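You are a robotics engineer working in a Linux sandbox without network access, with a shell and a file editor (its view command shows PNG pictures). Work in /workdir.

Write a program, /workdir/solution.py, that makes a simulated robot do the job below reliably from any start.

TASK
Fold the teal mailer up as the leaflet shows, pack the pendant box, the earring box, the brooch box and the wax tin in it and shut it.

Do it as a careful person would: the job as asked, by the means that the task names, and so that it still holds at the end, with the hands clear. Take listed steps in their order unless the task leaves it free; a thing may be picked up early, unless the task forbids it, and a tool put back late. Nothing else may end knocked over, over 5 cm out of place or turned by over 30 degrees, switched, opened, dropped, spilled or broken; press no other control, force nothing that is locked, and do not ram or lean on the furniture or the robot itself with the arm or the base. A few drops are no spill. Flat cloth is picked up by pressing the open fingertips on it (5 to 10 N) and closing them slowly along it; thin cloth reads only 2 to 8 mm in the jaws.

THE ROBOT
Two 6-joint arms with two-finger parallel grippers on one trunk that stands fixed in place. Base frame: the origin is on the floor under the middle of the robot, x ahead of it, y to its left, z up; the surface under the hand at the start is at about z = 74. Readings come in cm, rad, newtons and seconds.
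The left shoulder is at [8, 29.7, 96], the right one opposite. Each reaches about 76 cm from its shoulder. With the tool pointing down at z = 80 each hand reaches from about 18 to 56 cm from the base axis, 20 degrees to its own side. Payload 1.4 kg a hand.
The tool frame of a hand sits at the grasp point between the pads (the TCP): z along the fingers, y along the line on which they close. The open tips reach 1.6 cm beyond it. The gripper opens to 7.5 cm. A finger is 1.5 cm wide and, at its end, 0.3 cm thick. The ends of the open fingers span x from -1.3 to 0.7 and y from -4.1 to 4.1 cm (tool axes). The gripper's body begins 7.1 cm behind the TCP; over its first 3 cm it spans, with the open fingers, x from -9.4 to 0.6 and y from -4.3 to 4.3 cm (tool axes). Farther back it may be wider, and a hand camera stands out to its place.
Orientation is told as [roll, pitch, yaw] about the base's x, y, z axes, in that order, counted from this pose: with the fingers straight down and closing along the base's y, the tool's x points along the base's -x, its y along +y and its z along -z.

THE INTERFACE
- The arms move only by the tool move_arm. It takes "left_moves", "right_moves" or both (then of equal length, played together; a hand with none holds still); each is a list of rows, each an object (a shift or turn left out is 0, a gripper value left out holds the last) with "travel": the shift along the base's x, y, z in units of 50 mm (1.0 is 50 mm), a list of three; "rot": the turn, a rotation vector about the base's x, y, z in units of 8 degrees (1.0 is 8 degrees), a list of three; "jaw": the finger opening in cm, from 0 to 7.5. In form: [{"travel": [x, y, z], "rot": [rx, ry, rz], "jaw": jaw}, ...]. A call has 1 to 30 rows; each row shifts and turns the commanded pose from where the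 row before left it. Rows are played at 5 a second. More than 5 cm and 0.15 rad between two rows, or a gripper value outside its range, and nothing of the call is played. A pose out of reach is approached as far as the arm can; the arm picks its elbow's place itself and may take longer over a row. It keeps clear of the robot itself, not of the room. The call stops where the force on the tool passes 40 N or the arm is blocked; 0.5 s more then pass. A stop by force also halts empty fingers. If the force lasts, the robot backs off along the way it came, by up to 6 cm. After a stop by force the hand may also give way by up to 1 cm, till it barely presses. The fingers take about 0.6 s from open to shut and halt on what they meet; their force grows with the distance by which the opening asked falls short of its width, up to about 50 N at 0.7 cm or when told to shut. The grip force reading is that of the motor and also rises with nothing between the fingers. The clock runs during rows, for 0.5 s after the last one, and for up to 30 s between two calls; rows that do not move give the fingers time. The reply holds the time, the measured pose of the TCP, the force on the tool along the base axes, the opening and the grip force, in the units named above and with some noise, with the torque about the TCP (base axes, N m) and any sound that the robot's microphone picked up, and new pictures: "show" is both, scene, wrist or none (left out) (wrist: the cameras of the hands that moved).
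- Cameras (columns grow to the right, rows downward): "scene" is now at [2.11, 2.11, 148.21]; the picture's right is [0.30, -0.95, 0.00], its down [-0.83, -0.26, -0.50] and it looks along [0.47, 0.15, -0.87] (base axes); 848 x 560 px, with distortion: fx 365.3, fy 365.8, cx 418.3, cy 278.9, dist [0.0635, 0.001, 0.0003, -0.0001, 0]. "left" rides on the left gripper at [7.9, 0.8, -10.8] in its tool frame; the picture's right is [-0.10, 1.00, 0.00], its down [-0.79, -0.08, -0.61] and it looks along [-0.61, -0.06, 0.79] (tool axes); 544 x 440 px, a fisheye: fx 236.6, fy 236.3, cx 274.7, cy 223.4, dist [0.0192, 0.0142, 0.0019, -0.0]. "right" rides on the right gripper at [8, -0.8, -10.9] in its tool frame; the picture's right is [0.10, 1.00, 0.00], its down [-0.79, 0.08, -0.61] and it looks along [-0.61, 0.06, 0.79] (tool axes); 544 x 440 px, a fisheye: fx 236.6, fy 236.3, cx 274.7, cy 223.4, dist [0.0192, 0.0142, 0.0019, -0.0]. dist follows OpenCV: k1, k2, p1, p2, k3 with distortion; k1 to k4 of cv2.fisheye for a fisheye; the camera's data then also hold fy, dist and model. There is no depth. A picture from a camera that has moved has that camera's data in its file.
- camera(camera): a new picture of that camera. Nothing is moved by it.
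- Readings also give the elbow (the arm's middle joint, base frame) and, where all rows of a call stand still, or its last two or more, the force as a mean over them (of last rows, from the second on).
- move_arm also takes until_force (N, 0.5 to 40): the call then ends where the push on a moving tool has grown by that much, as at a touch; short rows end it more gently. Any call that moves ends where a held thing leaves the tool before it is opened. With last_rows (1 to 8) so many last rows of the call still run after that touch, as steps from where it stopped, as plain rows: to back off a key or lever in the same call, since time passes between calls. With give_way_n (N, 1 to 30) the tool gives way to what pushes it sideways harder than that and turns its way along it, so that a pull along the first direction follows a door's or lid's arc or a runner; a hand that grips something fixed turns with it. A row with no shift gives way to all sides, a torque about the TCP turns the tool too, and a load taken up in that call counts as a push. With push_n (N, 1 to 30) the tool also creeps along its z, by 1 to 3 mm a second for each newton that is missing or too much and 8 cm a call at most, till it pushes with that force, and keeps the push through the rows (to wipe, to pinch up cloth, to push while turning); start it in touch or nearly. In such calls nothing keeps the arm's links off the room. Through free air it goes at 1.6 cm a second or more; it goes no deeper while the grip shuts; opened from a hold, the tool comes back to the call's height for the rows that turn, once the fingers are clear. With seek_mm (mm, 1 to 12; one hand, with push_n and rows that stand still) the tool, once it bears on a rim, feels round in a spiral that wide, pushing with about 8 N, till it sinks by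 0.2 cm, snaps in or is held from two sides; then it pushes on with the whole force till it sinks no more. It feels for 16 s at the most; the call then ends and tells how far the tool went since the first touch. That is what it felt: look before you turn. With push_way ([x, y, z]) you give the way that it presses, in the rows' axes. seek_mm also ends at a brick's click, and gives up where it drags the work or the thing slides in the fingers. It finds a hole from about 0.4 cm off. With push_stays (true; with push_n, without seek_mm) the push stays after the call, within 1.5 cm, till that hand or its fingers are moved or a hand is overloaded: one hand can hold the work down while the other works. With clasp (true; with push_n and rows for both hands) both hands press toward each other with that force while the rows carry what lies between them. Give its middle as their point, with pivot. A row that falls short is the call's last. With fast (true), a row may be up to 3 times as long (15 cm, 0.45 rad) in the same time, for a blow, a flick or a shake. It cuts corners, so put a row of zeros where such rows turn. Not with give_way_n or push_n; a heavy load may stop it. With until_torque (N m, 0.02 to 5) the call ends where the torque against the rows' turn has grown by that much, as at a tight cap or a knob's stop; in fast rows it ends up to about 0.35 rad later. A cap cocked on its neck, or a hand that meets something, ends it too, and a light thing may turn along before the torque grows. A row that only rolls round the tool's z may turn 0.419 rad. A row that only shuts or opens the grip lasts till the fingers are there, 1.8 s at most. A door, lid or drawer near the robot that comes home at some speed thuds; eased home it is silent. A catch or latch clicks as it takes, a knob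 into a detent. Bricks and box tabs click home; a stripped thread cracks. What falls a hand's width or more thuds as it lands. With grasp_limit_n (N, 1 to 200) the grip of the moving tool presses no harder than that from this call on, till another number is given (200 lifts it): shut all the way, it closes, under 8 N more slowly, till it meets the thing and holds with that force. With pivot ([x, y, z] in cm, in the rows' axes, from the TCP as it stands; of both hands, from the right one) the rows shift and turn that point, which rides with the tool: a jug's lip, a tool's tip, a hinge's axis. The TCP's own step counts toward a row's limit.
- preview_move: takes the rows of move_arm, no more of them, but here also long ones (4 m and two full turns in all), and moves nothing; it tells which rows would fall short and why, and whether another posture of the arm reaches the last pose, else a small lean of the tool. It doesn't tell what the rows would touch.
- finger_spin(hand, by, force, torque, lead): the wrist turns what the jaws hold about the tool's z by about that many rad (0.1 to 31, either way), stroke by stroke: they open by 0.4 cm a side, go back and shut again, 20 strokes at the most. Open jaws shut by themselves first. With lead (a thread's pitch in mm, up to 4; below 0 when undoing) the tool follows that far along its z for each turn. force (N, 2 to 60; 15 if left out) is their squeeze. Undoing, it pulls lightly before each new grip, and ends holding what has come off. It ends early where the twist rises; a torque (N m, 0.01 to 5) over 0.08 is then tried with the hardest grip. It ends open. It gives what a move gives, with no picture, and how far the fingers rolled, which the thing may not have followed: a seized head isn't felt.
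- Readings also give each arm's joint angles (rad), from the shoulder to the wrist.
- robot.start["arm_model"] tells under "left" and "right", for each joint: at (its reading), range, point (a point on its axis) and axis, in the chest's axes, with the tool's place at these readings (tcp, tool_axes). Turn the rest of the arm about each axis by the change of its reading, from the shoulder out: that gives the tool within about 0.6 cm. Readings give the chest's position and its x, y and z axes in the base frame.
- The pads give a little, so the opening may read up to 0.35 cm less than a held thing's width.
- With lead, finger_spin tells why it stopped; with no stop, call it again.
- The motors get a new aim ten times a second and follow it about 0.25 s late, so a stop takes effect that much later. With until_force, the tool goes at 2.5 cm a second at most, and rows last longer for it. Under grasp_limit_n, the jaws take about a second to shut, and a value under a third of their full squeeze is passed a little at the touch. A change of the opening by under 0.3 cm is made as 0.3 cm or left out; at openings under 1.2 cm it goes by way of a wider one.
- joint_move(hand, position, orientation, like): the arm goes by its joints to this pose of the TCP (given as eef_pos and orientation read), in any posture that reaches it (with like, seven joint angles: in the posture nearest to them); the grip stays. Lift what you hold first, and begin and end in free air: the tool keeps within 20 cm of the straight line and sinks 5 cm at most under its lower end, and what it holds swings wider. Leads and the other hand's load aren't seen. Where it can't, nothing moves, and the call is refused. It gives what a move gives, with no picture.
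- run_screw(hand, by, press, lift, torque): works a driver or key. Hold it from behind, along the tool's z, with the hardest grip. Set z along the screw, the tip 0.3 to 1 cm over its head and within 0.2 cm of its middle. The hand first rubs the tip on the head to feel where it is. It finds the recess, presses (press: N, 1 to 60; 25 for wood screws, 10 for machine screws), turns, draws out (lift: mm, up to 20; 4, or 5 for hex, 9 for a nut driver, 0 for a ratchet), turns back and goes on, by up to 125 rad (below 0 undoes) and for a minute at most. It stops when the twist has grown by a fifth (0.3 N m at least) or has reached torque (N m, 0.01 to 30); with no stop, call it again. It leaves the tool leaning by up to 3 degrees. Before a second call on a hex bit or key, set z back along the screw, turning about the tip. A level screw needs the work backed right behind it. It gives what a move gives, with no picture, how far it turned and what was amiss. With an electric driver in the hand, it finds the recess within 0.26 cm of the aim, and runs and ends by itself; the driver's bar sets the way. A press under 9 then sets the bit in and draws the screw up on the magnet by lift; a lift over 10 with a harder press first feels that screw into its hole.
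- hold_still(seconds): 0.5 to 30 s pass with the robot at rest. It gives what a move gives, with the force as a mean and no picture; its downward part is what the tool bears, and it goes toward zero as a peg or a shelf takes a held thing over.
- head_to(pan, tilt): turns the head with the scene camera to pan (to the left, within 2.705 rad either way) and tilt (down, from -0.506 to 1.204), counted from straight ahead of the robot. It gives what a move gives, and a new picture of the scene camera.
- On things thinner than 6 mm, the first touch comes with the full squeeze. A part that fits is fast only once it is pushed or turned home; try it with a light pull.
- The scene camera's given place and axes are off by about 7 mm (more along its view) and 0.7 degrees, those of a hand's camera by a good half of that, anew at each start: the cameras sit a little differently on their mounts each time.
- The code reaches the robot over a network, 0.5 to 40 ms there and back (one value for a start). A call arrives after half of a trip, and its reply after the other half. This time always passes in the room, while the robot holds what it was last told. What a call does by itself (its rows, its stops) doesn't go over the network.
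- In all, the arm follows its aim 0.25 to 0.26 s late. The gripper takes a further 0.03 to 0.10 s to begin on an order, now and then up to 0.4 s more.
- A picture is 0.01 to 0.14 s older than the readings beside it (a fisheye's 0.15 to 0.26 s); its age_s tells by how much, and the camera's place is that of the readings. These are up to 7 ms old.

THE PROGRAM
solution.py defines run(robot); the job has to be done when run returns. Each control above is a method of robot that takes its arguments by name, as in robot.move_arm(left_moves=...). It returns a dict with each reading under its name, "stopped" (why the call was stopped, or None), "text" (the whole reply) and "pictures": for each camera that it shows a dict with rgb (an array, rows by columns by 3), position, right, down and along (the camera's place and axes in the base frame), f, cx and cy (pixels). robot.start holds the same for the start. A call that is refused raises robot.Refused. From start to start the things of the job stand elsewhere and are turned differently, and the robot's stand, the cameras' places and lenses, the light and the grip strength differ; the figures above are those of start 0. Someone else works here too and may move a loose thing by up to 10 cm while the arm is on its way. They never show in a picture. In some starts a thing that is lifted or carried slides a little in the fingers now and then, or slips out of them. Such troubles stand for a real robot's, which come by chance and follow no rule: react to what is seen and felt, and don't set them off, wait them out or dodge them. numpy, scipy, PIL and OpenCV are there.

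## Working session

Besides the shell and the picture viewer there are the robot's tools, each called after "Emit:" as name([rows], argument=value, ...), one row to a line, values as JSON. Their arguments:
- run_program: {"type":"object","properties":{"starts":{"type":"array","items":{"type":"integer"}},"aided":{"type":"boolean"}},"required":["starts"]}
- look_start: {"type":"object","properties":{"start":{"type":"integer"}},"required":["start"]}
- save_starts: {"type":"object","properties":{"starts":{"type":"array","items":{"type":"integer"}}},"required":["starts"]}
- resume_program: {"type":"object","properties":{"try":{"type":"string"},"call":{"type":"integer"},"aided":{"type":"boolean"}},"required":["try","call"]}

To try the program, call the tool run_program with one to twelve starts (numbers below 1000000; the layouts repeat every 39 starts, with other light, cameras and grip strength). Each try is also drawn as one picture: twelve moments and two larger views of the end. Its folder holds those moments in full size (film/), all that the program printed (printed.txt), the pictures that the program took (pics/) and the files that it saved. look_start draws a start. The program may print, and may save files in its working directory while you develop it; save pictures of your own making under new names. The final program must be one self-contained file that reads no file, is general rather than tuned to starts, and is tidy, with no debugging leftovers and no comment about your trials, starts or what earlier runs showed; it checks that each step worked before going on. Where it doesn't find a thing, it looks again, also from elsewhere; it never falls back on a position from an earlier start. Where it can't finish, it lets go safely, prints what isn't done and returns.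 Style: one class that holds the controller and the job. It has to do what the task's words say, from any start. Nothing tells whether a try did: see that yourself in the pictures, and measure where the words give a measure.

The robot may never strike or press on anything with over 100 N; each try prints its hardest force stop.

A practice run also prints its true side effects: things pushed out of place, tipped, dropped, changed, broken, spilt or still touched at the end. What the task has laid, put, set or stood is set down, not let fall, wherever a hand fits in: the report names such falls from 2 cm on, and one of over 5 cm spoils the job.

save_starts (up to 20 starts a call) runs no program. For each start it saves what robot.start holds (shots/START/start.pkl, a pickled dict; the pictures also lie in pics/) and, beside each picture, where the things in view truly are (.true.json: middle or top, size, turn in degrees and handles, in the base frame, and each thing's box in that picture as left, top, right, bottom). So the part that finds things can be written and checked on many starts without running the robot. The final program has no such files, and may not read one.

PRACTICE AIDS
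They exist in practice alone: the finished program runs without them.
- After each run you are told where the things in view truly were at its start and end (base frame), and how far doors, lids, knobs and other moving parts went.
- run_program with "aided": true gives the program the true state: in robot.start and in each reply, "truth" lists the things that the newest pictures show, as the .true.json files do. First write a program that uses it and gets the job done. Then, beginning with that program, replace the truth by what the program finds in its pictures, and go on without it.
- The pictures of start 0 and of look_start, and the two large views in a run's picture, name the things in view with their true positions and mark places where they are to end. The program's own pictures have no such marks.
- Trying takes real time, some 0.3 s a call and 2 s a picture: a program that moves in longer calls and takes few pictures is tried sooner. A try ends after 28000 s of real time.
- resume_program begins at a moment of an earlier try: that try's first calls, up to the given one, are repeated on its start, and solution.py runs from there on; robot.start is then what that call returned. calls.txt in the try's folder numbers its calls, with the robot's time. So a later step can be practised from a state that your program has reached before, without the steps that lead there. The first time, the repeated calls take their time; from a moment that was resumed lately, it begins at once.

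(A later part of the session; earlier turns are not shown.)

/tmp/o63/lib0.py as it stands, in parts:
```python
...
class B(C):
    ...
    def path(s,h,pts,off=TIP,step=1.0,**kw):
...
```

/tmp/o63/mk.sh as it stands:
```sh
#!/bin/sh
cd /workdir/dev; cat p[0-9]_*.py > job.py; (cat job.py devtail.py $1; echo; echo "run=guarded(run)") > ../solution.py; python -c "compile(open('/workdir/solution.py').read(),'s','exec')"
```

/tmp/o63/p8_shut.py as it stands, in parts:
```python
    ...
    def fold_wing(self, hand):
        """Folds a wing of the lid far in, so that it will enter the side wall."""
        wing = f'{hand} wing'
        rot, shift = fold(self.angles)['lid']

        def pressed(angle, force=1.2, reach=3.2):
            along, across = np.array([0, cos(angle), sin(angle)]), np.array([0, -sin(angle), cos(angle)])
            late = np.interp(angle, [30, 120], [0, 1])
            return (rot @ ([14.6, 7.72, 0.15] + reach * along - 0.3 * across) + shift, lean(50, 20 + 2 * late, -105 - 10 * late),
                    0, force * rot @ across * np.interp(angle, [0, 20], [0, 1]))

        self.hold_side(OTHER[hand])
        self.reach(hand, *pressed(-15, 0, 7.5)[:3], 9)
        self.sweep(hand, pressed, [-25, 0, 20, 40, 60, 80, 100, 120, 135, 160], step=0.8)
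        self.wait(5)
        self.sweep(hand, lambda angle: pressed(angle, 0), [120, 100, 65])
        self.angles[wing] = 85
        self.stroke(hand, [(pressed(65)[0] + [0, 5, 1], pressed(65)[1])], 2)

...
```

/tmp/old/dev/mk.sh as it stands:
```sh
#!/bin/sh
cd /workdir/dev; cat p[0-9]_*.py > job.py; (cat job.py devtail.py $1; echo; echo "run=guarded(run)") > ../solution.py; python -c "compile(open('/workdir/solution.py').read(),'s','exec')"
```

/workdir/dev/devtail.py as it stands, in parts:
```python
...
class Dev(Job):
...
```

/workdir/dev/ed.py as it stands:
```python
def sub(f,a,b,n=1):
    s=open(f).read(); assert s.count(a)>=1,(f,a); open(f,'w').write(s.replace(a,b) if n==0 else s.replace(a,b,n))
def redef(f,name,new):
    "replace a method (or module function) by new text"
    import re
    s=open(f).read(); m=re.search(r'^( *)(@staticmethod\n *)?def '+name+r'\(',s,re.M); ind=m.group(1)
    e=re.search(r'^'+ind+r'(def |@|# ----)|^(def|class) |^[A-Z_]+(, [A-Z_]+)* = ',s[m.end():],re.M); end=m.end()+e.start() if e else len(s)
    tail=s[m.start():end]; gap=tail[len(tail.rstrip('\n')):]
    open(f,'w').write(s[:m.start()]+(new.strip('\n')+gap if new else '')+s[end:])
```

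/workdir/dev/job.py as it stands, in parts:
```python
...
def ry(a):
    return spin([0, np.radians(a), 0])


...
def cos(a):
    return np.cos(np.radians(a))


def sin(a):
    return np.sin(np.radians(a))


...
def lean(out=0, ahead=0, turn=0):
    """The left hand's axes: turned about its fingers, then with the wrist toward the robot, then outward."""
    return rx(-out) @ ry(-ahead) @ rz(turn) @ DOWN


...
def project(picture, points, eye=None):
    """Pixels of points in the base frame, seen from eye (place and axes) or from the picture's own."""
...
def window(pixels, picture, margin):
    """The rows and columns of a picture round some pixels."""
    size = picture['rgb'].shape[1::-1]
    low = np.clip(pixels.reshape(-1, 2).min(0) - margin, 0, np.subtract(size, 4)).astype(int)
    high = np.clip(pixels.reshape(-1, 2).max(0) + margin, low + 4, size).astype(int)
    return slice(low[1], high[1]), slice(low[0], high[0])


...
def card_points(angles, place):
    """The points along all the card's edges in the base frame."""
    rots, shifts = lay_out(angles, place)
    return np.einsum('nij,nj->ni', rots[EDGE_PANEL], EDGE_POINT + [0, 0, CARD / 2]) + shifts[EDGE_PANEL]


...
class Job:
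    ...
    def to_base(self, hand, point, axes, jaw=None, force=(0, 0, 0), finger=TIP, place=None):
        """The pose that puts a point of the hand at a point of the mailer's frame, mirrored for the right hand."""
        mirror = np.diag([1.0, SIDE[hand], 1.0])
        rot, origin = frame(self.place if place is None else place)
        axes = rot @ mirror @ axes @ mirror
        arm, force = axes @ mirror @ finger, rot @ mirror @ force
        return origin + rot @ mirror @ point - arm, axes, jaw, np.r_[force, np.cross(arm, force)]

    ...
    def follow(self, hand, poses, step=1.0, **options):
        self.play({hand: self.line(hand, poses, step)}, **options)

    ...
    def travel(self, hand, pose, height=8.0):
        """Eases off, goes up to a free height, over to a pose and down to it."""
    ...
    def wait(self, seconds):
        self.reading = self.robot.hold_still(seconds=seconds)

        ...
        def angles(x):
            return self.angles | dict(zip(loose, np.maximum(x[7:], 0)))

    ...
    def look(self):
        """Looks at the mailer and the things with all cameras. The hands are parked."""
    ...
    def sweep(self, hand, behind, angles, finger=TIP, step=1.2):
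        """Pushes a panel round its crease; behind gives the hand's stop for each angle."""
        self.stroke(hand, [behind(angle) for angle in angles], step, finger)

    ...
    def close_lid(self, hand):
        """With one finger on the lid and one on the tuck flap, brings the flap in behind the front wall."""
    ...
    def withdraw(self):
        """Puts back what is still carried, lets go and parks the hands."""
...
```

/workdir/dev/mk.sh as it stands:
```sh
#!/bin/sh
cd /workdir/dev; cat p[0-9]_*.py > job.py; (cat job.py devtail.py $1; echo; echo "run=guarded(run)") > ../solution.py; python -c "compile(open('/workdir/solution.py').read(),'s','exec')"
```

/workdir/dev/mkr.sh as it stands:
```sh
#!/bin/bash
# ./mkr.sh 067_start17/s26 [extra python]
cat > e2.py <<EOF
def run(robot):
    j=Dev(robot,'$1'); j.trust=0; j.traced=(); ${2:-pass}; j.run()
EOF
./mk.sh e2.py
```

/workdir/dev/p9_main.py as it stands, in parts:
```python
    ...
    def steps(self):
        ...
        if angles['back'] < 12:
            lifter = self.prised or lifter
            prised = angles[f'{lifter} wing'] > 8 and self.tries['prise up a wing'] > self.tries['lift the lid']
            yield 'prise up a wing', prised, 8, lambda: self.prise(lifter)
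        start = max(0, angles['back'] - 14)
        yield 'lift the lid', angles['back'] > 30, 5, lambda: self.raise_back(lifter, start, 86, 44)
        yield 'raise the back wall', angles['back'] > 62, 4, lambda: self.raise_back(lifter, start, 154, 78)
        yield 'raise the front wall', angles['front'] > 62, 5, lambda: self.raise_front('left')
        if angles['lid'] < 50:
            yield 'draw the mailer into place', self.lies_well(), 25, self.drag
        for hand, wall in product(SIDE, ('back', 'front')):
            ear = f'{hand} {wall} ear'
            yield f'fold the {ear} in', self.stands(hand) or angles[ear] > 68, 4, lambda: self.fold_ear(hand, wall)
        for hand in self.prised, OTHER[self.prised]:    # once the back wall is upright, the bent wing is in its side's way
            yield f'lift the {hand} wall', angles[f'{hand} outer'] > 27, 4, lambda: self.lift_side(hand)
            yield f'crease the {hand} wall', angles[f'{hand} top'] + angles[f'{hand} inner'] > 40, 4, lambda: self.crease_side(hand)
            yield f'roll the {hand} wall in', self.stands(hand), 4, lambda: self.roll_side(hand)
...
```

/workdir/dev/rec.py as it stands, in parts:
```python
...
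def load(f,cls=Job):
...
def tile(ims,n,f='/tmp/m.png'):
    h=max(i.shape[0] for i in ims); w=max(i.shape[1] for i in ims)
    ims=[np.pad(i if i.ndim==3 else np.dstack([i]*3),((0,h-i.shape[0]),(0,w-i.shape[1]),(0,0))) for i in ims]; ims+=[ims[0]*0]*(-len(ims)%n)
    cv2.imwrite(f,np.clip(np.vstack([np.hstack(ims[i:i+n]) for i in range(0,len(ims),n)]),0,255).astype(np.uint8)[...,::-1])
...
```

```bash
cd /workdir/dev; cat rec.py; cat vf.py | head -30; grep -A3 -E "^(4[2-6]) " ../runs/076_start73/log.txt | cut -c1-200 | head -24; grep -A2 -E "^(4[3-5]) " ../runs/076_start95/log.txt | cut -c1-200 | head; for r in 88 47; do tail -9 ../runs/076_start$r/log.txt | cut -c1-180; done
```

```text
import pickle,glob,cv2,numpy as np
from job import *
np.set_printoptions(precision=2,suppress=True,linewidth=200)
def load(f,cls=Job):
    d=pickle.load(open(f if f[0]=='/' else '/workdir/runs/'+f+'.pkl','rb'))
    j=cls.__new__(cls); j.__dict__.update(leaflet=np.zeros((0,3)),backdrop={},boxed=False); j.__dict__.update(d); j.angles=dict(j.angles); j.things=dict(j.things)
    for p in d['pics']: p['rgb']=cv2.imdecode(p['rgb'],1); j.colour_maps(p)
    if 'offsets' not in d or any(not isinstance(v,tuple) for v in d['backdrop'].values()):
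        j.offsets=np.zeros(4); j.backdrop={}
        run=f.split('/')[0].replace('066','065')
        if 'rec' in f and 'rec00' not in f: j0,p0,_=load(run+'/rec00'); [j0.evidence(p) for p in p0]; j.backdrop=j0.backdrop
        if not len(j.leaflet): j.leaflet=np.array([[75,0,74.]])
    return j,d['pics'],d
def tile(ims,n,f='/tmp/m.png'):
    h=max(i.shape[0] for i in ims); w=max(i.shape[1] for i in ims)
    ims=[np.pad(i if i.ndim==3 else np.dstack([i]*3),((0,h-i.shape[0]),(0,w-i.shape[1]),(0,0))) for i in ims]; ims+=[ims[0]*0]*(-len(ims)%n)
    cv2.imwrite(f,np.clip(np.vstack([np.hstack(ims[i:i+n]) for i in range(0,len(ims),n)]),0,255).astype(np.uint8)[...,::-1])
def plan(p,sc=4,z=74,x=(95,10),y=(55,-60),key='rgb'):
    X,Y=np.meshgrid(np.arange(x[0],x[1],-1/sc),np.arange(y[0],y[1],-1/sc),indexing='ij'); return sample(p[key],project(p,np.stack([X,Y,X*0+z],-1))).copy()
import sys,time
from rec import *
import job
short=lambda k:k.replace('left ','L').replace('right ','R').replace(' ear','E')
def overlay(j,pics,sc=2):
    out=[]
    for p in pics:
        part,teal,tr=j.evidence(p)
        d=draw_card(p,part,*lay_out(j.angles,j.place),{'scene':0,'left':j.offsets[:2],'right':j.offsets[2:]}[p['camera']])
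        im=np.clip(p['balanced'][part]*1.2,0,255).copy()
        e=(d-teal)*tr
        df=np.dstack([128+127*np.clip(e,0,1)-128*np.clip(-e,0,1),128-128*np.abs(e),128+127*np.clip(-e,0,1)-128*np.clip(e,0,1)])*np.where(tr,1,.5)[...,None]
        out+=[cv2.resize(x.astype(np.float32),None,fx=sc,fy=sc,interpolation=cv2.INTER_LINEAR) for x in(im,df)]
    return out
def test(f,show=False,perturb=None):
    j,pics,d=load(f)
    if perturb: perturb(j)
    t=time.process_time(); ok=j.fit_card(pics); t=time.process_time()-t
    tr=d['true_angles']; tp=d['true_place']
    bad=[f'{short(k)} {j.angles[k]:.0f}/{tr[k]:.0f}' for k in tr if abs(tr[k]-j.angles[k])>4]
    oth=[f'{short(k)} {j.angles[k]:.0f}?{d["angles"][k]:.0f}' for k in CREASES if k not in tr and abs(d['angles'][k]-j.angles[k])>4]
    print(f[:3],f[-8:],'ok' if ok else 'FAIL',f'{j.misfit:.3f} {t:.0f}s',wrap(j.place-tp).round(1) if tp is not None else '',j.offsets.round(1),', '.join(bad),'|',', '.join(oth),flush=True)
    if show: return overlay(j,pics)
if __name__=='__main__':
    ims=[]
    for f in sys.argv[1:]: ims+=test(f,True)
    tile(ims[0::2]+ims[1::2],3)
42 fold the right wing in
   [595] t1364 P[43.1  1.3 -0.1] err [ 0.3 -0.  -0.2] | Ltop=92 Linner=88 Rwing=84 | BAD Ltop 98/92 | fit 0.025 cpu 3
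43 bend the tuck flap
   [607] t1393 P[43.8  1.2  0.4] err [ 0.2 -0.  -0.4] | tuck=45 Rtop=92 | BAD Ltop 98/92 | fit 0.025 cpu 4
44 draw the mailer into place #1
   [616] t1412 P[42.5  0.2  0.9] err [ 0.2 -0.1 -0.2] | back=91? | BAD Ltop 98/91 | fit 0.022 cpu 2
45 shut the lid
   [638] t1447 P[46.3 -0.5 -2.1] err [ 0.3  0.  -0.2] | back=94? lid=45? tuck=53 Rwing=88 | BAD Ltop 98/91, Lwing 96/90, Rwing 96/88 | fit 0.028 cpu 4
46 draw the mailer into place #2
   [647] t1466 P[ 49.4   5.9 -10.5] err [ 0.4  0.1 -0.1] | back=91 lid=48 Rinner=89? | BAD Ltop 98/91, Lwing 95/90 | fit 0.032 cpu 4
47 draw the mailer into place #3
   [656] t1488 P[52.5  0.  -4.7] err [ 0.3 -0.1 -0.4] |  | BAD Ltop 98/91, Lwing 99/89, Rwing 99/88 | fit 0.030 cpu 5
43 bend the tuck flap
   [656] t1467 P[44.2 -1.1 -4.1] err [ 0.7  0.5 -0.1] | lid=9? tuck=39 | BAD Ltop 96/91, Rtop 98/90 | fit 0.061 cpu 4
44 draw the mailer into place #6
   [665] t1485 P[42.  -0.2 -1. ] err [ 0.7  0.4 -0. ] |  | BAD Ltop 96/91, Rtop 98/90 | fit 0.053 cpu 2
45 shut the lid
   [687] t1520 P[44.7 -0.  -4.4] err [ 0.8  0.5 -0.1] | front=91 back=93? lid=49? | BAD Ltop 96/90, Rtop 98/90, Lwing 96/89 | fit 0.083 cpu 4
46 draw the mailer into place #7
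   [557] t1266 P[42.3  0.2  0.1] err [ 0.4  0.1 -0.1] |  | BAD Ltop 98/92, pend [ 0.9  0.2 -0.8], wax  [1.7 0.1 0. ] | fit 0.045 cpu 2
41 fold the left wing in
   [571] t1303 P[42.4  0.2 -0.6] err [ 0.4  0.2 -0.1] | lid=0? Lwing=88 | BAD Ltop 98/92 | fit 0.046 cpu 2
42 fold the right wing in
   [585] t1339 P[42.7  0.9  0.3] err [ 0.4  0.1 -0.2] | Rwing=85 | BAD Ltop 98/92 | fit 0.050 cpu 4
43 bend the tuck flap
   [597] t1369 P[43.4  0.8 -0.2] err [ 0.4  0.1 -0.3] | back=91? tuck=44 | BAD Ltop 98/92 | fit 0.054 cpu 4
44 shut the lid
   [619] t1406 P[43.2  0.9  0.3] err [ 0.4  0.1 -0.2] | lid=91 tuck=88 Rwing=89 | BAD Ltop 98/92 | fit 0.088 cpu 2
   [483] t1051 P[41.4 -1.8 -4.8] err [ 0.3 -0.2  0.1] | RbackE=87? Lwing=85 | BAD Rtop 101/91, Linner 90/85 | fit 0.046 cpu 4
30 draw the mailer into place #1
   [492] t1069 P[41.9 -0.2 -0.7] err [ 0.2 -0.2  0.1] |  | BAD Rtop 101/91, Linner 90/85 | fit 0.049 cpu 2
31 fold the right wing in
   [506] t1106 P[42.  -0.3 -0.3] err [ 0.3 -0.2 -0.2] | Rwing=89 | BAD Rtop 101/91 | fit 0.054 cpu 2
32 bend the tuck flap
   [518] t1133 P[42.2 -0.4 -0.5] err [ 0.2 -0.3 -0. ] | back=91? tuck=45 | BAD Rtop 101/91 | fit 0.058 cpu 2
33 shut the lid
   [540] t1169 P[42.  -0.2 -0. ] err [ 0.3 -0.2 -0. ] | lid=91 tuck=88 Lwing=89 | BAD Rtop 101/91 | fit 0.091 cpu 3
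```

```bash
cd /workdir/dev; cat > e2.py <<'EOF'
def run(robot):
    j=Dev(robot,'076_start73/s44'); j.trust=0; j.trace=2
    j.close_lid('left'); j.withdraw(); j.look()
EOF
./mk.sh e2.py; cat > /tmp/a.py <<'EOF'
import sys; sys.path.insert(0,'/workdir/dev')
from rec import *
ims=[]
for f in ('076_start73/rec44','076_start73/rec45','076_start88/rec43'):
    j,p,d=load(f)
    for q in p:
        part=window(project(q,card_points(j.angles,j.place)),q,25); im=q['rgb'][part]; s=420/max(im.shape[:2]); ims.append(cv2.resize(im,None,fx=s,fy=s,interpolation=cv2.INTER_CUBIC))
tile(ims,3)
EOF
python /tmp/a.py
```

```text
(no output)
```

View /tmp/m.png

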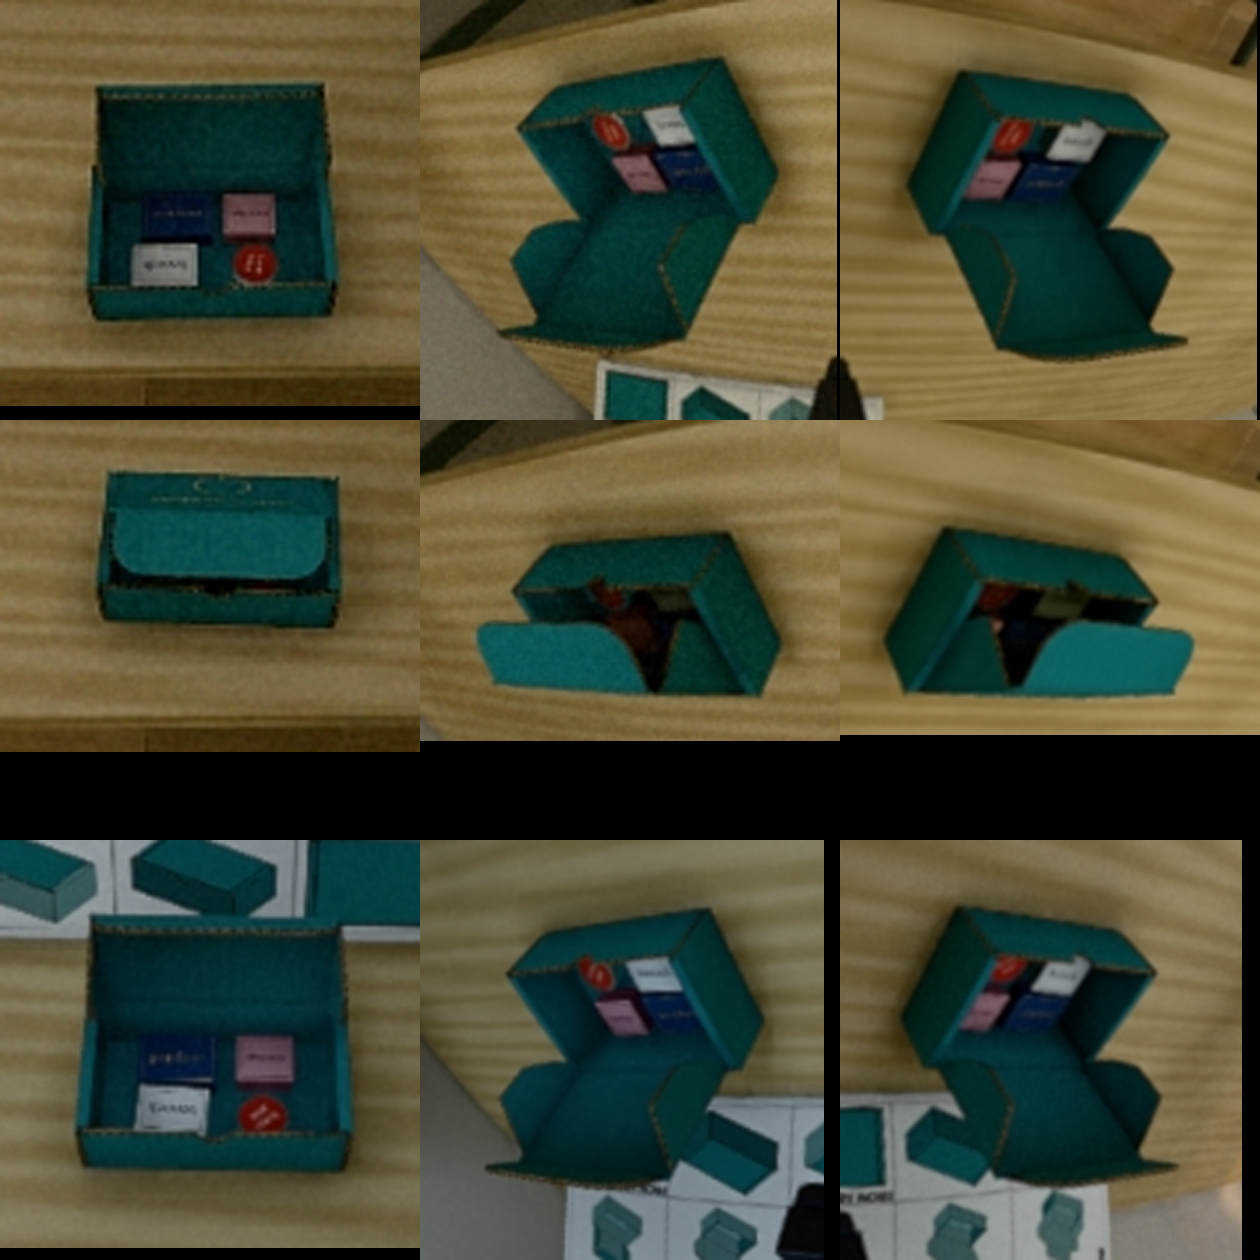

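Emit:
resume_program(try="076_start73", call=616, aided=true)

```text
start 73: the program ran to its end; ended at 1447 s after 39 calls; force stops 0; side effects: none; picture: runs/077_start73/film.png
truly, at the start (base frame, cm): teal mailer middle [51.0, -19.0, 74.1], turned 46.0 degrees; pendant box middle [58.0, 4.2, 74.9], turned -121.0 degrees; teal mailer inside top [50.7, -18.7, 74.3], turned 46.0 degrees; earring box middle [69.3, -38.7, 74.9], turned 33.0 degrees; brooch box middle [73.9, -16.8, 74.9], turned 121.0 degrees; wax tin middle [45.9, 11.7, 74.8], turned 162.0 degrees; teal mailer left back ear middle [38.0, -21.4, 74.1], turned to 0.0 degrees (shut 90.0, open 0.0); teal mailer left lid wing middle [33.2, -15.1, 74.1], turned to 0.0 degrees (shut 90.0, open 0.0); teal mailer left inner wall middle [38.9, -31.5, 74.1], turned to 0.0 degrees (shut 90.0, open 0.0); teal mailer left wall top middle [40.9, -29.4, 74.1], turned to -0.0 degrees (shut 90.0, open 0.0); teal mailer left outer wall middle [43.0, -27.2, 74.1], turned to -0.0 degrees (shut 90.0, open 0.0); teal mailer back wall middle [45.4, -13.5, 74.1], turned to -0.0 degrees (shut 90.0, open 0.0); teal mailer lid middle [39.9, -8.2, 74.1], turned to -0.0 degrees (shut 90.0, open 0.0); teal mailer left front ear middle [49.1, -32.0, 74.1], turned to -0.0 degrees (shut 90.0, open 0.0); teal mailer tuck flap middle [34.6, -3.2, 74.1], turned to -0.0 degrees (shut 90.0, open 0.0); teal mailer front wall middle [56.6, -24.4, 74.1], turned to 0.0 degrees (shut 90.0, open 0.0)
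truly, at the end (base frame, cm): teal mailer middle [46.4, -0.4, 74.1], turned -90.0 degrees; pendant box middle [48.9, 2.4, 75.2], turned -90.0 degrees; teal mailer inside top [46.8, -0.4, 74.3], turned -90.0 degrees; earring box middle [49.0, -3.3, 75.2], turned 90.0 degrees; brooch box middle [44.3, 3.3, 75.2], turned 90.0 degrees; wax tin middle [44.4, -3.7, 75.1], turned 173.0 degrees; teal mailer right lid wing middle [46.5, -8.1, 81.5], turned to 87.3 degrees (shut 90.0, open 0.0); teal mailer right wall top middle [46.4, -8.9, 79.4], turned to 92.3 degrees (shut 90.0, open 0.0); teal mailer left lid wing middle [46.4, 7.4, 81.5], turned to 89.6 degrees (shut 90.0, open 0.0); teal mailer left wall top middle [46.4, 8.2, 79.4], turned to 91.4 degrees (shut 90.0, open 0.0); teal mailer right outer wall middle [46.4, -9.2, 76.8], turned to 89.5 degrees (shut 90.0, open 0.0); teal mailer right inner wall middle [46.4, -8.5, 76.9], turned to 87.0 degrees (shut 90.0, open 0.0); teal mailer left outer wall middle [46.4, 8.5, 76.8], turned to 89.5 degrees (shut 90.0, open 0.0); teal mailer left inner wall middle [46.4, 7.8, 76.9], turned to 87.8 degrees (shut 90.0, open 0.0); teal mailer tuck flap middle [41.9, -0.4, 85.9], turned to 54.2 degrees (shut 90.0, open 0.0); teal mailer front wall middle [41.2, -0.4, 76.8], turned to 89.5 degrees (shut 90.0, open 0.0)
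truly, parts that move: teal mailer left back ear turns from 90 (shut) to 0 (open) degrees: 0 at the start, -1.2 to 135.1 on the way, 89.4 at the end; teal mailer left lid wing turns from 90 (shut) to 0 (open) degrees: 0 at the start, 0 to 153.9 on the way, 89.6 at the end; teal mailer left inner wall turns from 90 (shut) to 0 (open) degrees: 0 at the start, 0 to 111.8 on the way, 87.8 at the end; teal mailer left wall top turns from 90 (shut) to 0 (open) degrees: -0 at the start, -0 to 95 on the way, 91.4 at the end; teal mailer left outer wall turns from 90 (shut) to 0 (open) degrees: -0 at the start, -0 to 90.4 on the way, 89.5 at the end; teal mailer back wall turns from 90 (shut) to 0 (open) degrees: -0 at the start, -0.1 to 91 on the way, 91 at the end; teal mailer lid turns from 90 (shut) to 0 (open) degrees: -0 at the start, -3.8 to 76.3 on the way, 75.5 at the end; teal mailer left front ear turns from 90 (shut) to 0 (open) degrees: -0 at the start, -9 to 132.3 on the way, 89.4 at the end
```

```bash
cd /workdir/runs/077_start73; cut -c1-170 log.txt; ls pics | wc -l; ls pics | tail -30 | grep png | tr '\n' ' '
```

```text
    [618] t1416.0 travel l [ 3.9  1.6 20.2] g2.6/0 F[ 4. -1.  0.] back=89.8 tuck=44.7 LbackE=89.4 Louter=89.5 Ltop=91.4 Rtop=92.4 Linner=87.8 Lwing=89.7 Rwing=84.3 42.2 0
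    [620] t1417.7 close_lid l [ 3.9  1.5 17.9] g2.6/0 F[-1. -0.  2.] lid=1.7 tuck=47.8
    [622] t1418.7 close_lid l [ 4.   1.6 16.6] g2.6/0 F[ 2. -1.  0.] lid=6.0 tuck=49.4
    [624] t1419.7 close_lid l [ 3.7  1.6 15.6] g2.6/0 F[-4.  1.  2.] lid=8.8 tuck=65.0
    [626] t1420.7 close_lid l [ 3.2  1.6 15. ] g2.6/0 F[ 1.  0. 10.] lid=11.4 tuck=82.7
    [628] t1421.5 close_lid l [ 3.   1.6 14.4] g2.6/1 F[-2.  2. 11.] lid=13.3 tuck=97.1
    [630] t1422.9 close_lid l [ 0.6  1.6 13.3] g2.6/1 F[-0. -0.  9.] front=89.4 lid=29.2 tuck=103.9 LfrontE=89.4
    [632] t1424.3 close_lid l [-0.8  1.6 12.2] g2.6/0 F[-0. -1.  4.] lid=40.9 tuck=88.4 Rwing=86.4 43.1 0.0 -1.0
    [634] t1425.7 close_lid l [-2.4  1.6 10.5] g2.6/0 F[-1. -1.  2.] lid=54.3 tuck=81.4
    [636] t1426.9 close_lid l [-3.3  1.6  8.8] g2.6/0 F[0. 0. 3.] lid=64.0 tuck=74.4 Rwing=88.0 43.6 0.1 -1.0
    [638] t1428.0 close_lid l [-3.8  1.7  7.8] g2.6/0 F[-1.  0.  2.] lid=68.6 RfrontE=89.4
    [640] t1429.0 close_lid l [-4.   1.7  7. ] g2.6/0 F[-0.  1.  2.] back=91.4 lid=72.8
    [642] t1431.4 close_lid l [-5.8  1.7  7. ] g5.0/0 F[ 1. -1.  1.] lid=68.9 tuck=55.7 45.0 0.1 -2.0
    [644] t1432.4 close_lid l [-6.   1.8  6.4] g5.0/0 F[ 0. -1.  2.] lid=71.9
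    [646] t1433.6 close_lid l [-6.5  1.9  5. ] g5.0/0 F[-0.  0.  2.] lid=76.3 tuck=58.6
    [648] t1434.4 close_lid l [-7.1  2.5  4.2] g5.0/0 F[-1.  0.  2.] tuck=61.2
    [651] t1445.3 travel l [-14.2  33.9  19.4] g0.0/40 F[1. 1. 0.] Router=89.5 Rinner=87.0 46.4 -0.4 0.0
   [655] t1446 P[46.7 -0.4 -0. ] err [ 0.2  0.  -0.2] | lid=44? tuck=54 Rwing=87 | BAD Ltop 98/91, Lwing 98/90, Rwing 96/87 | fit 0.029 cpu 3
42
688_scene.png 690_scene.png 692_scene.png 694_scene.png 696_scene.png 698_scene.png 700_scene.png 702_scene.png 704_scene.png 706_scene.png 708_scene.png 711_scene.png 713_scene.png 714_left.png 715_right.png 
```

```bash
cd /workdir/dev; python - <<'EOF'
from ed import *
redef('p8_shut.py','close_lid','''    def close_lid(self, hand):
        """Pinches the corner between the lid and the tuck flap, and brings the flap in behind the front wall.

        A blunt corner would slip out of the jaws and take the mailer with it, so they squeeze it to a sharp one.
        """
        def cornered(lid, pitch, depth=2.0, gap=2.6, down=0):
            along, across = np.array([-sin(lid), 0, cos(lid)]), np.array([-cos(lid), 0, -sin(lid)])
            point = [5.15, 2, 5.46] + (9.96 - depth) * along - 0.15 * across
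            return self.to_base(hand, point, ry(-pitch) @ lean(30, 0, -90), gap, [0, 0, -down], [0.7, gap / 2, 1.6])

        self.travel(hand, cornered(0, 5, -4.5), 22)
        for depth in (-2, -1, 0, 1, 2):
            self.follow(hand, [cornered(0, 3, depth, down=np.interp(depth, [-2, 0], [0, 2.5]))], 0.6)
        for gap in (2.2, 1.8, 1.4):
            self.follow(hand, [cornered(3, 3, gap=gap, down=3)] * 2)
        self.wait(3)
        for lid in (15, 30, 45, 58, 65, 72):
            self.angles.update(lid=lid, tuck=90)
            self.follow(hand, [cornered(lid, 0.8 * lid, gap=1.4, down=2)], 0.7)
        for stop in ((73, 50, 1.8, 2.2), (74, 35, 1.6, 2.8), (75, 15, 1.6, 3.2), (76, 15, 1.6, 5)):
            self.follow(hand, [cornered(*stop, down=1.5)], 0.7)
        for lid, down in ((82, 2), (90, 3), (92, 6)):
            self.angles['lid'] = lid
            self.follow(hand, [cornered(lid, 12, 1.6, 5, down)], 0.5)
        self.wait(6)
''')
EOF
./mk.sh e2.py
```

```text
(no output)
```

Emit:
resume_program(try="076_start73", call=616, aided=true)

```text
start 73: the program ran to its end; ended at 1455 s after 52 calls; force stops 0; side effects: none; picture: runs/078_start73/film.png
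truly, at the start (base frame, cm): teal mailer middle [51.0, -19.0, 74.1], turned 46.0 degrees; pendant box middle [58.0, 4.2, 74.9], turned -121.0 degrees; teal mailer inside top [50.7, -18.7, 74.3], turned 46.0 degrees; earring box middle [69.3, -38.7, 74.9], turned 33.0 degrees; brooch box middle [73.9, -16.8, 74.9], turned 121.0 degrees; wax tin middle [45.9, 11.7, 74.8], turned 162.0 degrees; teal mailer left back ear middle [38.0, -21.4, 74.1], turned to 0.0 degrees (shut 90.0, open 0.0); teal mailer left lid wing middle [33.2, -15.1, 74.1], turned to 0.0 degrees (shut 90.0, open 0.0); teal mailer left inner wall middle [38.9, -31.5, 74.1], turned to 0.0 degrees (shut 90.0, open 0.0); teal mailer left wall top middle [40.9, -29.4, 74.1], turned to -0.0 degrees (shut 90.0, open 0.0); teal mailer left outer wall middle [43.0, -27.2, 74.1], turned to -0.0 degrees (shut 90.0, open 0.0); teal mailer back wall middle [45.4, -13.5, 74.1], turned to -0.0 degrees (shut 90.0, open 0.0); teal mailer lid middle [39.9, -8.2, 74.1], turned to -0.0 degrees (shut 90.0, open 0.0); teal mailer left front ear middle [49.1, -32.0, 74.1], turned to -0.0 degrees (shut 90.0, open 0.0); teal mailer tuck flap middle [34.6, -3.2, 74.1], turned to -0.0 degrees (shut 90.0, open 0.0); teal mailer front wall middle [56.6, -24.4, 74.1], turned to 0.0 degrees (shut 90.0, open 0.0)
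truly, at the end (base frame, cm): teal mailer left wall top middle [42.0, 8.8, 79.4], turned to 91.4 degrees (shut 90.0, open 0.0); teal mailer right wall top middle [42.3, -8.2, 79.4], turned to 92.3 degrees (shut 90.0, open 0.0); teal mailer left outer wall middle [42.0, 9.1, 76.8], turned to 89.5 degrees (shut 90.0, open 0.0); teal mailer right outer wall middle [42.3, -8.6, 76.8], turned to 89.5 degrees (shut 90.0, open 0.0); teal mailer left inner wall middle [42.0, 8.4, 76.9], turned to 87.8 degrees (shut 90.0, open 0.0); teal mailer left lid wing middle [42.0, 8.0, 77.4], turned to 89.6 degrees (shut 90.0, open 0.0); teal mailer right inner wall middle [42.3, -7.8, 76.9], turned to 86.9 degrees (shut 90.0, open 0.0); teal mailer right lid wing middle [42.3, -7.4, 77.4], turned to 88.8 degrees (shut 90.0, open 0.0); teal mailer front wall middle [36.9, 0.2, 76.8], turned to 89.0 degrees (shut 90.0, open 0.0); teal mailer lid middle [42.2, 0.3, 79.3], turned to 90.4 degrees (shut 90.0, open 0.0)
truly, parts that move: teal mailer left back ear turns from 90 (shut) to 0 (open) degrees: 0 at the start, 0 to 0 on the way, 0 at the end; teal mailer left lid wing turns from 90 (shut) to 0 (open) degrees: 0 at the start, 0 to 89.7 on the way, 89.6 at the end; teal mailer left inner wall turns from 90 (shut) to 0 (open) degrees: 0 at the start, 0 to 87.8 on the way, 87.8 at the end; teal mailer left wall top turns from 90 (shut) to 0 (open) degrees: -0 at the start, -0 to 91.4 on the way, 91.4 at the end; teal mailer left outer wall turns from 90 (shut) to 0 (open) degrees: -0 at the start, -0 to 89.5 on the way, 89.5 at the end; teal mailer back wall turns from 90 (shut) to 0 (open) degrees: -0 at the start, -0 to 91.5 on the way, 91.4 at the end; teal mailer lid turns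 from 90 (shut) to 0 (open) degrees: -0 at the start, -0 to 90.4 on the way, 90.4 at the end; teal mailer left front ear turns from 90 (shut) to 0 (open) degrees: -0 at the start, -0 to -0 on the way, -0 at the end
```

```bash
cd /workdir/runs/078_start73; cut -c1-150 log.txt
```

```text
    [618] t1415.9 travel l [ 3.9  1.6 20.1] g2.6/0 F[ 3. -2.  2.] front=89.4 back=89.8 tuck=44.7 Louter=89.5 Ltop=91.4 Rtop=92.4 Linner=87.8 Lwing=89.
    [620] t1417.5 close_lid l [ 3.9  1.6 17.9] g2.6/0 F[-1. -0.  0.] lid=1.7 tuck=48.1
    [622] t1418.6 close_lid l [ 4.   1.6 16.6] g2.6/0 F[-3.  2. -1.] lid=6.0
    [624] t1419.6 close_lid l [ 3.7  1.6 15.7] g2.6/0 F[ 0. -1.  6.] lid=8.2 tuck=64.6
    [626] t1420.6 close_lid l [ 3.3  1.6 14.9] g2.6/1 F[-1.  1.  9.] lid=10.3 tuck=85.7
    [628] t1421.6 close_lid l [ 3.   1.6 14.1] g2.6/1 F[-2.  0. 10.] lid=13.3 tuck=113.9
    [630] t1422.6 close_lid l [ 3.1  1.5 13.7] g2.2/2 F[-2.  1.  5.] lid=6.4 tuck=121.7
    [632] t1423.6 close_lid l [ 3.3  1.6 13.7] g1.8/3 F[-3.  1.  6.] tuck=129.2
    [634] t1424.6 close_lid l [ 3.5  1.6 13.7] g1.5/4 F[-2.  1.  4.] tuck=136.5
    [637] t1429.3 close_lid l [ 2.5  1.4 13.4] g1.4/2 F[2. 0. 6.] lid=12.3 tuck=140.2
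    [639] t1430.7 close_lid l [ 0.7  1.4 12.6] g1.4/3 F[1. 0. 6.] back=91.5 lid=24.4
    [641] t1432.2 close_lid l [-1.1  1.5 11.2] g1.5/4 F[-1.  0.  4.] lid=39.7 Rwing=86.2
    [643] t1433.5 close_lid l [-2.3  1.5  9.7] g1.5/5 F[ 0. -1.  2.] lid=53.2 tuck=138.5
    [645] t1434.5 close_lid l [-2.9  1.5  8.6] g1.5/5 F[ 0. -1.  5.] lid=61.1 Rwing=87.9
    [647] t1435.5 close_lid l [-3.2  1.5  7.6] g1.5/5 F[ 1. -0.  3.] lid=68.3 tuck=136.2
    [649] t1436.5 close_lid l [-3.6  1.5  7.4] g2.2/2 F[-1. -1. -0.] tuck=111.6 42.5 0.1 1.0
    [651] t1437.7 close_lid l [-4.   1.6  7.6] g2.8/1 F[ 1. -0.  1.] tuck=103.4
    [653] t1438.9 close_lid l [-4.3  1.5  7.8] g3.2/0 F[-1.  1.  2.] 
    [655] t1440.1 close_lid l [-5.1  1.5  7.4] g5.0/0 F[ 4. -3.  1.] 
    [657] t1441.1 close_lid l [-5.4  1.6  6.7] g5.0/1 F[-2.  0.  2.] lid=75.5 tuck=100.7
    [659] t1442.3 close_lid l [-5.6  1.6  5.4] g5.0/0 F[-1.  0.  3.] lid=84.5 tuck=94.7
    [661] t1443.2 close_lid l [-6.2  2.1  4.7] g5.0/1 F[ 1. -1.  2.] lid=90.1 tuck=89.5 42.2 0.3 1.0
    [664] t1454.1 travel l [-14.2  34.   19.5] g0.0/43 F[ 2.  0. -1.] Router=89.5 Rinner=86.9
   [668] t1455 P[42.4  0.3  1.2] err [ 0.3 -0.   0.1] | back=94? lid=90 tuck=89 Rwing=89 | BAD Ltop 98/91 | fit 0.035 cpu 5
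```

```bash
cd /workdir/dev; sed -i "s/if angles\['lid'\] < 50:/if angles['lid'] < 25:/" p9_main.py; python - <<'EOF'
from ed import *
sub('p8_shut.py',"""        self.sweep(hand, pressed, [-25, 0, 20, 40, 60, 80, 100, 120, 135, 160], step=0.8)""","""        for a in [-25, 0, 20, 40, 60, 80, 100, 120, 135, 160]: self.sweep(hand, pressed, [a], step=0.8)""")
EOF
./mkr.sh 076_start95/s37 "j.traced=('left wing',)"
```

```text
(no output)
```

Emit:
resume_program(try="076_start95", call=579, aided=true)

```text
start 95: the program ran to its end; ended at 1790 s after 363 calls; force stops 1, the hardest at 43 N; side effects: none; picture: runs/079_start95/film.png
truly, at the start (base frame, cm): teal mailer middle [28.9, 11.1, 74.1], turned -119.0 degrees; pendant box middle [22.5, 32.2, 74.9], turned 115.0 degrees; teal mailer inside top [29.2, 10.9, 74.3], turned -119.0 degrees; earring box middle [42.9, -29.2, 74.9], turned -37.0 degrees; brooch box middle [32.9, -21.6, 74.9], turned 106.0 degrees; wax tin middle [29.9, 33.5, 74.8], turned -177.0 degrees; teal mailer left outer wall middle [34.4, 21.2, 74.1], turned to -0.0 degrees (shut 90.0, open 0.0); teal mailer left wall top middle [35.8, 23.9, 74.1], turned to -0.0 degrees (shut 90.0, open 0.0); teal mailer left inner wall middle [37.2, 26.4, 74.1], turned to -0.0 degrees (shut 90.0, open 0.0); teal mailer left front ear middle [27.3, 24.2, 74.1], turned to -0.0 degrees (shut 90.0, open 0.0); teal mailer left back ear middle [40.7, 16.9, 74.1], turned to 0.0 degrees (shut 90.0, open 0.0); teal mailer front wall middle [22.1, 14.9, 74.1], turned to 0.0 degrees (shut 90.0, open 0.0); teal mailer right back ear middle [30.5, -1.9, 74.1], turned to 0.0 degrees (shut 90.0, open 0.0); teal mailer right wall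 top middle [22.0, -1.6, 74.1], turned to -0.0 degrees (shut 90.0, open 0.0); teal mailer right inner wall middle [20.6, -4.1, 74.1], turned to -0.0 degrees (shut 90.0, open 0.0); teal mailer right outer wall middle [23.4, 1.0, 74.1], turned to -0.0 degrees (shut 90.0, open 0.0)
truly, at the end (base frame, cm): teal mailer middle [43.7, -2.0, 74.1], turned -93.0 degrees; pendant box middle [46.8, 0.6, 75.2], turned -93.0 degrees; teal mailer inside top [44.1, -2.0, 74.3], turned -93.0 degrees; earring box middle [46.6, -5.9, 75.2], turned -93.0 degrees; brooch box middle [42.1, 1.1, 75.2], turned 93.0 degrees; wax tin middle [42.6, -5.7, 75.1], turned 177.0 degrees; teal mailer right wall top middle [43.2, -10.5, 79.5], turned to 89.3 degrees (shut 90.0, open 0.0); teal mailer right lid wing middle [43.1, -9.6, 80.8], turned to 92.4 degrees (shut 90.0, open 0.0); teal mailer left lid wing middle [44.0, 5.8, 80.8], turned to 88.7 degrees (shut 90.0, open 0.0); teal mailer left wall top middle [44.2, 6.5, 79.4], turned to 91.1 degrees (shut 90.0, open 0.0); teal mailer right outer wall middle [43.2, -10.8, 76.8], turned to 89.5 degrees (shut 90.0, open 0.0); teal mailer right inner wall middle [43.2, -10.1, 76.9], turned to 89.9 degrees (shut 90.0, open 0.0); teal mailer left outer wall middle [44.2, 6.9, 76.8], turned to 89.5 degrees (shut 90.0, open 0.0); teal mailer left inner wall middle [44.2, 6.1, 76.9], turned to 88.1 degrees (shut 90.0, open 0.0); teal mailer tuck flap middle [38.4, -1.7, 85.1], turned to 39.6 degrees (shut 90.0, open 0.0); teal mailer lid middle [44.7, -2.0, 82.4], turned to 53.8 degrees (shut 90.0, open 0.0)
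truly, parts that move: teal mailer left outer wall turns from 90 (shut) to 0 (open) degrees: -0 at the start, -0 to 90.5 on the way, 89.5 at the end; teal mailer left wall top turns from 90 (shut) to 0 (open) degrees: -0 at the start, -0 to 99.2 on the way, 91.1 at the end; teal mailer left inner wall turns from 90 (shut) to 0 (open) degrees: -0 at the start, -0 to 112.2 on the way, 88.1 at the end; teal mailer left front ear turns from 90 (shut) to 0 (open) degrees: -0 at the start, -12 to 139.7 on the way, 89.4 at the end; teal mailer left back ear turns from 90 (shut) to 0 (open) degrees: 0 at the start, -7.1 to 137.4 on the way, 89.4 at the end; teal mailer front wall turns from 90 (shut) to 0 (open) degrees: 0 at the start, -0.1 to 140.4 on the way, 91.5 at the end; teal mailer right back ear turns from 90 (shut) to 0 (open) degrees: 0 at the start, -1.2 to 130.5 on the way, 89.4 at the end; teal mailer right wall top turns from 90 (shut) to 0 (open) degrees: -0 at the start, -0.1 to 94.2 on the way, 89.3 at the end
Not done: shut the lid, and all that follows it (4 tries have failed).
```

```bash
cd /workdir/runs/079_start95; cut -c1-160 log.txt | head -60
```

```text
38 fold the left wing in
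    [581] t1277.1 travel r [-1.7  9.   3.3] g3.5/0 F[-0.  0.  2.] front=89.2 back=89.4 lid=2.0 RfrontE=89.4 RbackE=89.4 Router=89.5 Rtop=90.8 Linner=86.1 Rinner
    [583] t1280.5 hold_side r [-1.7  8.9  3.2] g0.9/30 F[-2. -2.  9.]  42.3 -1.7 -2.0
    [585] t1284.5 travel l [ 7.8 14.6  9.8] g0.0/46 F[-2.  0.  1.] Ltop=93.2
    [587] t1286.2 fold_wing l [ 7.4 10.3 10. ] g0.0/46 F[-3.  1.  0.] LbackE=89.4 Lwing=3.4
    [589] t1287.2 fold_wing l [ 6.4 10.7 10. ] g0.0/46 F[ 3. -1. -1.] Lwing=7.5
    [591] t1288.2 fold_wing l [ 4.9 10.5  9.8] g0.0/46 F[2. 4. 2.] Lwing=11.7
    [593] t1289.4 fold_wing l [ 4.3 10.1 10. ] g0.0/46 F[2. 4. 1.] 
    [595] t1290.5 fold_wing l [ 3.8  9.3 10.2] g0.0/46 F[ 4.  1. -0.] 
    [597] t1291.4 fold_wing l [ 3.7  8.4 10.5] g0.0/46 F[4. 3. 3.] Lwing=9.3
    [599] t1292.4 fold_wing l [ 4.   7.4 10.9] g0.0/46 F[0. 7. 6.] back=91.1 lid=24.1 Lwing=7.8
    [601] t1293.4 fold_wing l [ 4.6  6.6 11. ] g0.0/46 F[-3. 10.  7.]  42.6 -2.7 -4.0
    [603] t1294.3 fold_wing l [ 5.2  6.2 11. ] g0.0/46 F[-0. 10.  7.]  43.0 -3.1 -6.0
    [605] t1295.3 fold_wing l [ 6.6  5.5 11.3] g0.0/46 F[-1. 14.  8.] lid=20.1 43.3 -3.7 -8.0
    [608] t1302.5 fold_wing l [ 3.8  8.6 10.6] g0.0/46 F[ 1. -1.  0.]  42.5 -3.0 -2.0
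    [610] t1303.7 fold_wing l [ 2.9 13.9 10.8] g0.0/46 F[ 2. -0. -2.] Lwing=0.3
    [612] t1307.9 travel l [-14.7  33.5  19.6] g0.0/46 F[ 1.  0. -0.] lid=9.8
    [614] t1309.4 let_go r [-1.8  9.   3.2] g3.0/0 F[ 1.  1. -1.] 
    [616] t1313.0 travel r [-15.1  34.3  19.3] g0.0/44 F[-0.  1. -1.] LfrontE=89.4 Louter=89.5
   [620] t1314 P[43.  -1.5 -1.3] err [0.7 0.5 0.1] | back=93? lid=6? RfrontE=89 | BAD Rtop 98/91 | fit 0.054 cpu 3
39 draw the mailer into place #5
   [629] t1332 P[41.8 -0.4 -0.7] err [ 0.6  0.5 -0.2] | RfrontE=87? | BAD Rtop 98/91 | fit 0.045 cpu 2
40 fold the left wing in #1
    [631] t1337.1 travel r [-1.8  8.8  3.4] g3.5/0 F[0. 0. 2.]  41.3 -1.7 -3.0
    [633] t1340.3 hold_side r [-1.8  8.8  3.2] g0.9/31 F[-4. -1. 14.] 
    [635] t1344.4 travel l [ 7.2 14.6 10.1] g0.0/46 F[1. 0. 1.] 
    [637] t1346.1 fold_wing l [ 6.5 10.2 10. ] g0.0/46 F[ 2.  1. -1.] Lwing=2.1
    [639] t1347.1 fold_wing l [ 5.4 10.5  9.8] g0.0/46 F[ 2.  0. -0.] lid=14.9 Lwing=6.9
    [641] t1348.1 fold_wing l [ 4.1 10.4  9.6] g0.0/46 F[ 3.  0. -0.] lid=19.3 Lwing=12.4
    [643] t1349.0 fold_wing l [ 3.3 10.1  9.6] g0.0/46 F[4. 2. 1.] lid=23.6
    [645] t1350.0 fold_wing l [3.4 9.5 9.9] g0.0/46 F[4. 3. 3.] 
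    [647] t1350.9 fold_wing l [ 3.7  8.7 10.4] g0.0/46 F[3. 7. 4.] Lwing=10.7
    [649] t1351.9 fold_wing l [ 3.9  7.6 10.8] g0.0/46 F[ 3. 10.  8.] Lwing=8.0 41.2 -2.0 -2.0
    [651] t1352.9 fold_wing l [ 4.5  6.9 10.9] g0.0/46 F[ 2. 13.  9.]  41.5 -2.8 -3.0
    [653] t1353.8 fold_wing l [ 4.9  6.4 11. ] g0.0/46 F[ 0. 12.  7.]  41.7 -3.2 -4.0
    [655] t1354.8 fold_wing l [ 5.9  5.6 10.9] g0.0/46 F[ 0. 13.  9.] Rtop=92.4 42.3 -4.0 -7.0
    [658] t1361.9 fold_wing l [ 3.2  8.4 10.6] g0.0/46 F[ 1. -1.  4.]  41.2 -2.9 -1.0
    [660] t1363.0 fold_wing l [ 2.1 14.  10.3] g0.0/47 F[ 2. -1. -1.] Lwing=0.2
    [662] t1367.2 travel l [-13.7  33.8  19.4] g0.0/46 F[-2. -1. -1.] lid=11.0
    [664] t1368.7 let_go r [-1.6  8.9  3.2] g3.0/0 F[ 1.  1. -1.] 
    [666] t1372.3 travel r [-14.1  34.2  19.1] g0.0/44 F[ 2. -1.  0.] 
   [670] t1373 P[41.7 -1.5  0. ] err [0.7 0.4 0.1] | lid=8? | BAD Rtop 98/91 | fit 0.046 cpu 4
41 fold the left wing in #2
    [672] t1380.5 travel r [-1.7  8.7  3.2] g3.5/0 F[ 0. -1.  1.] 
    [674] t1383.7 hold_side r [-1.8  8.8  3.1] g0.9/39 F[-1.  0. 12.] 
    [676] t1387.7 travel l [ 6.9 14.5 10.1] g0.0/46 F[-0. -0. -1.] 
    [678] t1389.4 fold_wing l [ 6.3 10.2 10.1] g0.0/46 F[ 2. -0.  0.] 
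    [680] t1390.4 fold_wing l [ 5.3 10.5  9.9] g0.0/46 F[ 3. -1.  0.] Lwing=5.6
    [682] t1391.3 fold_wing l [ 3.9 10.5  9.4] g0.0/46 F[4. 0. 1.] lid=20.8 Lwing=13.3
    [684] t1392.4 fold_wing l [ 3.3 10.1  9.3] g0.0/46 F[3. 3. 2.] lid=24.2
    [686] t1393.3 fold_wing l [3.3 9.5 9.7] g0.0/46 F[4. 6. 3.] Lwing=19.1
    [688] t1394.3 fold_wing l [2.9 8.7 9.6] g0.0/46 F[1. 5. 3.] Lwing=51.4
    [690] t1395.3 fold_wing l [3.2 8.  9.8] g0.0/46 F[-1.  9.  6.] Lwing=60.1 41.1 -3.5 -2.0
    [692] t1396.2 fold_wing l [3.8 7.3 9.9] g0.0/46 F[ 0. 11.  4.] Lwing=63.2 41.5 -4.1 -4.0
    [694] t1397.2 fold_wing l [4.3 6.8 9.8] g0.0/46 F[ 0. 11.  4.] Lwing=66.1 41.7 -4.7 -5.0
    [696] t1398.2 fold_wing l [5.1 5.8 9.8] g0.0/46 F[-2. 11.  4.] lid=22.3 Lwing=94.7 42.0 -5.1 -7.0
    [699] t1405.2 fold_wing l [2.1 8.9 9. ] g0.0/46 F[ 2. -0. -1.] Lwing=60.8 41.8 -4.8 -6.0
    [701] t1406.4 fold_wing l [ 2.1 13.9 10.1] g0.0/46 F[ 2. -1. -2.] Lwing=54.0
    [703] t1410.3 travel l [-13.3  35.2  19.5] g0.0/46 F[ 0. -0. -1.] lid=10.7
    [705] t1411.9 let_go r [-1.7  9.   3.2] g3.0/0 F[-0. -0.  0.] Rtop=90.6 41.5 -4.4 -7.0
```

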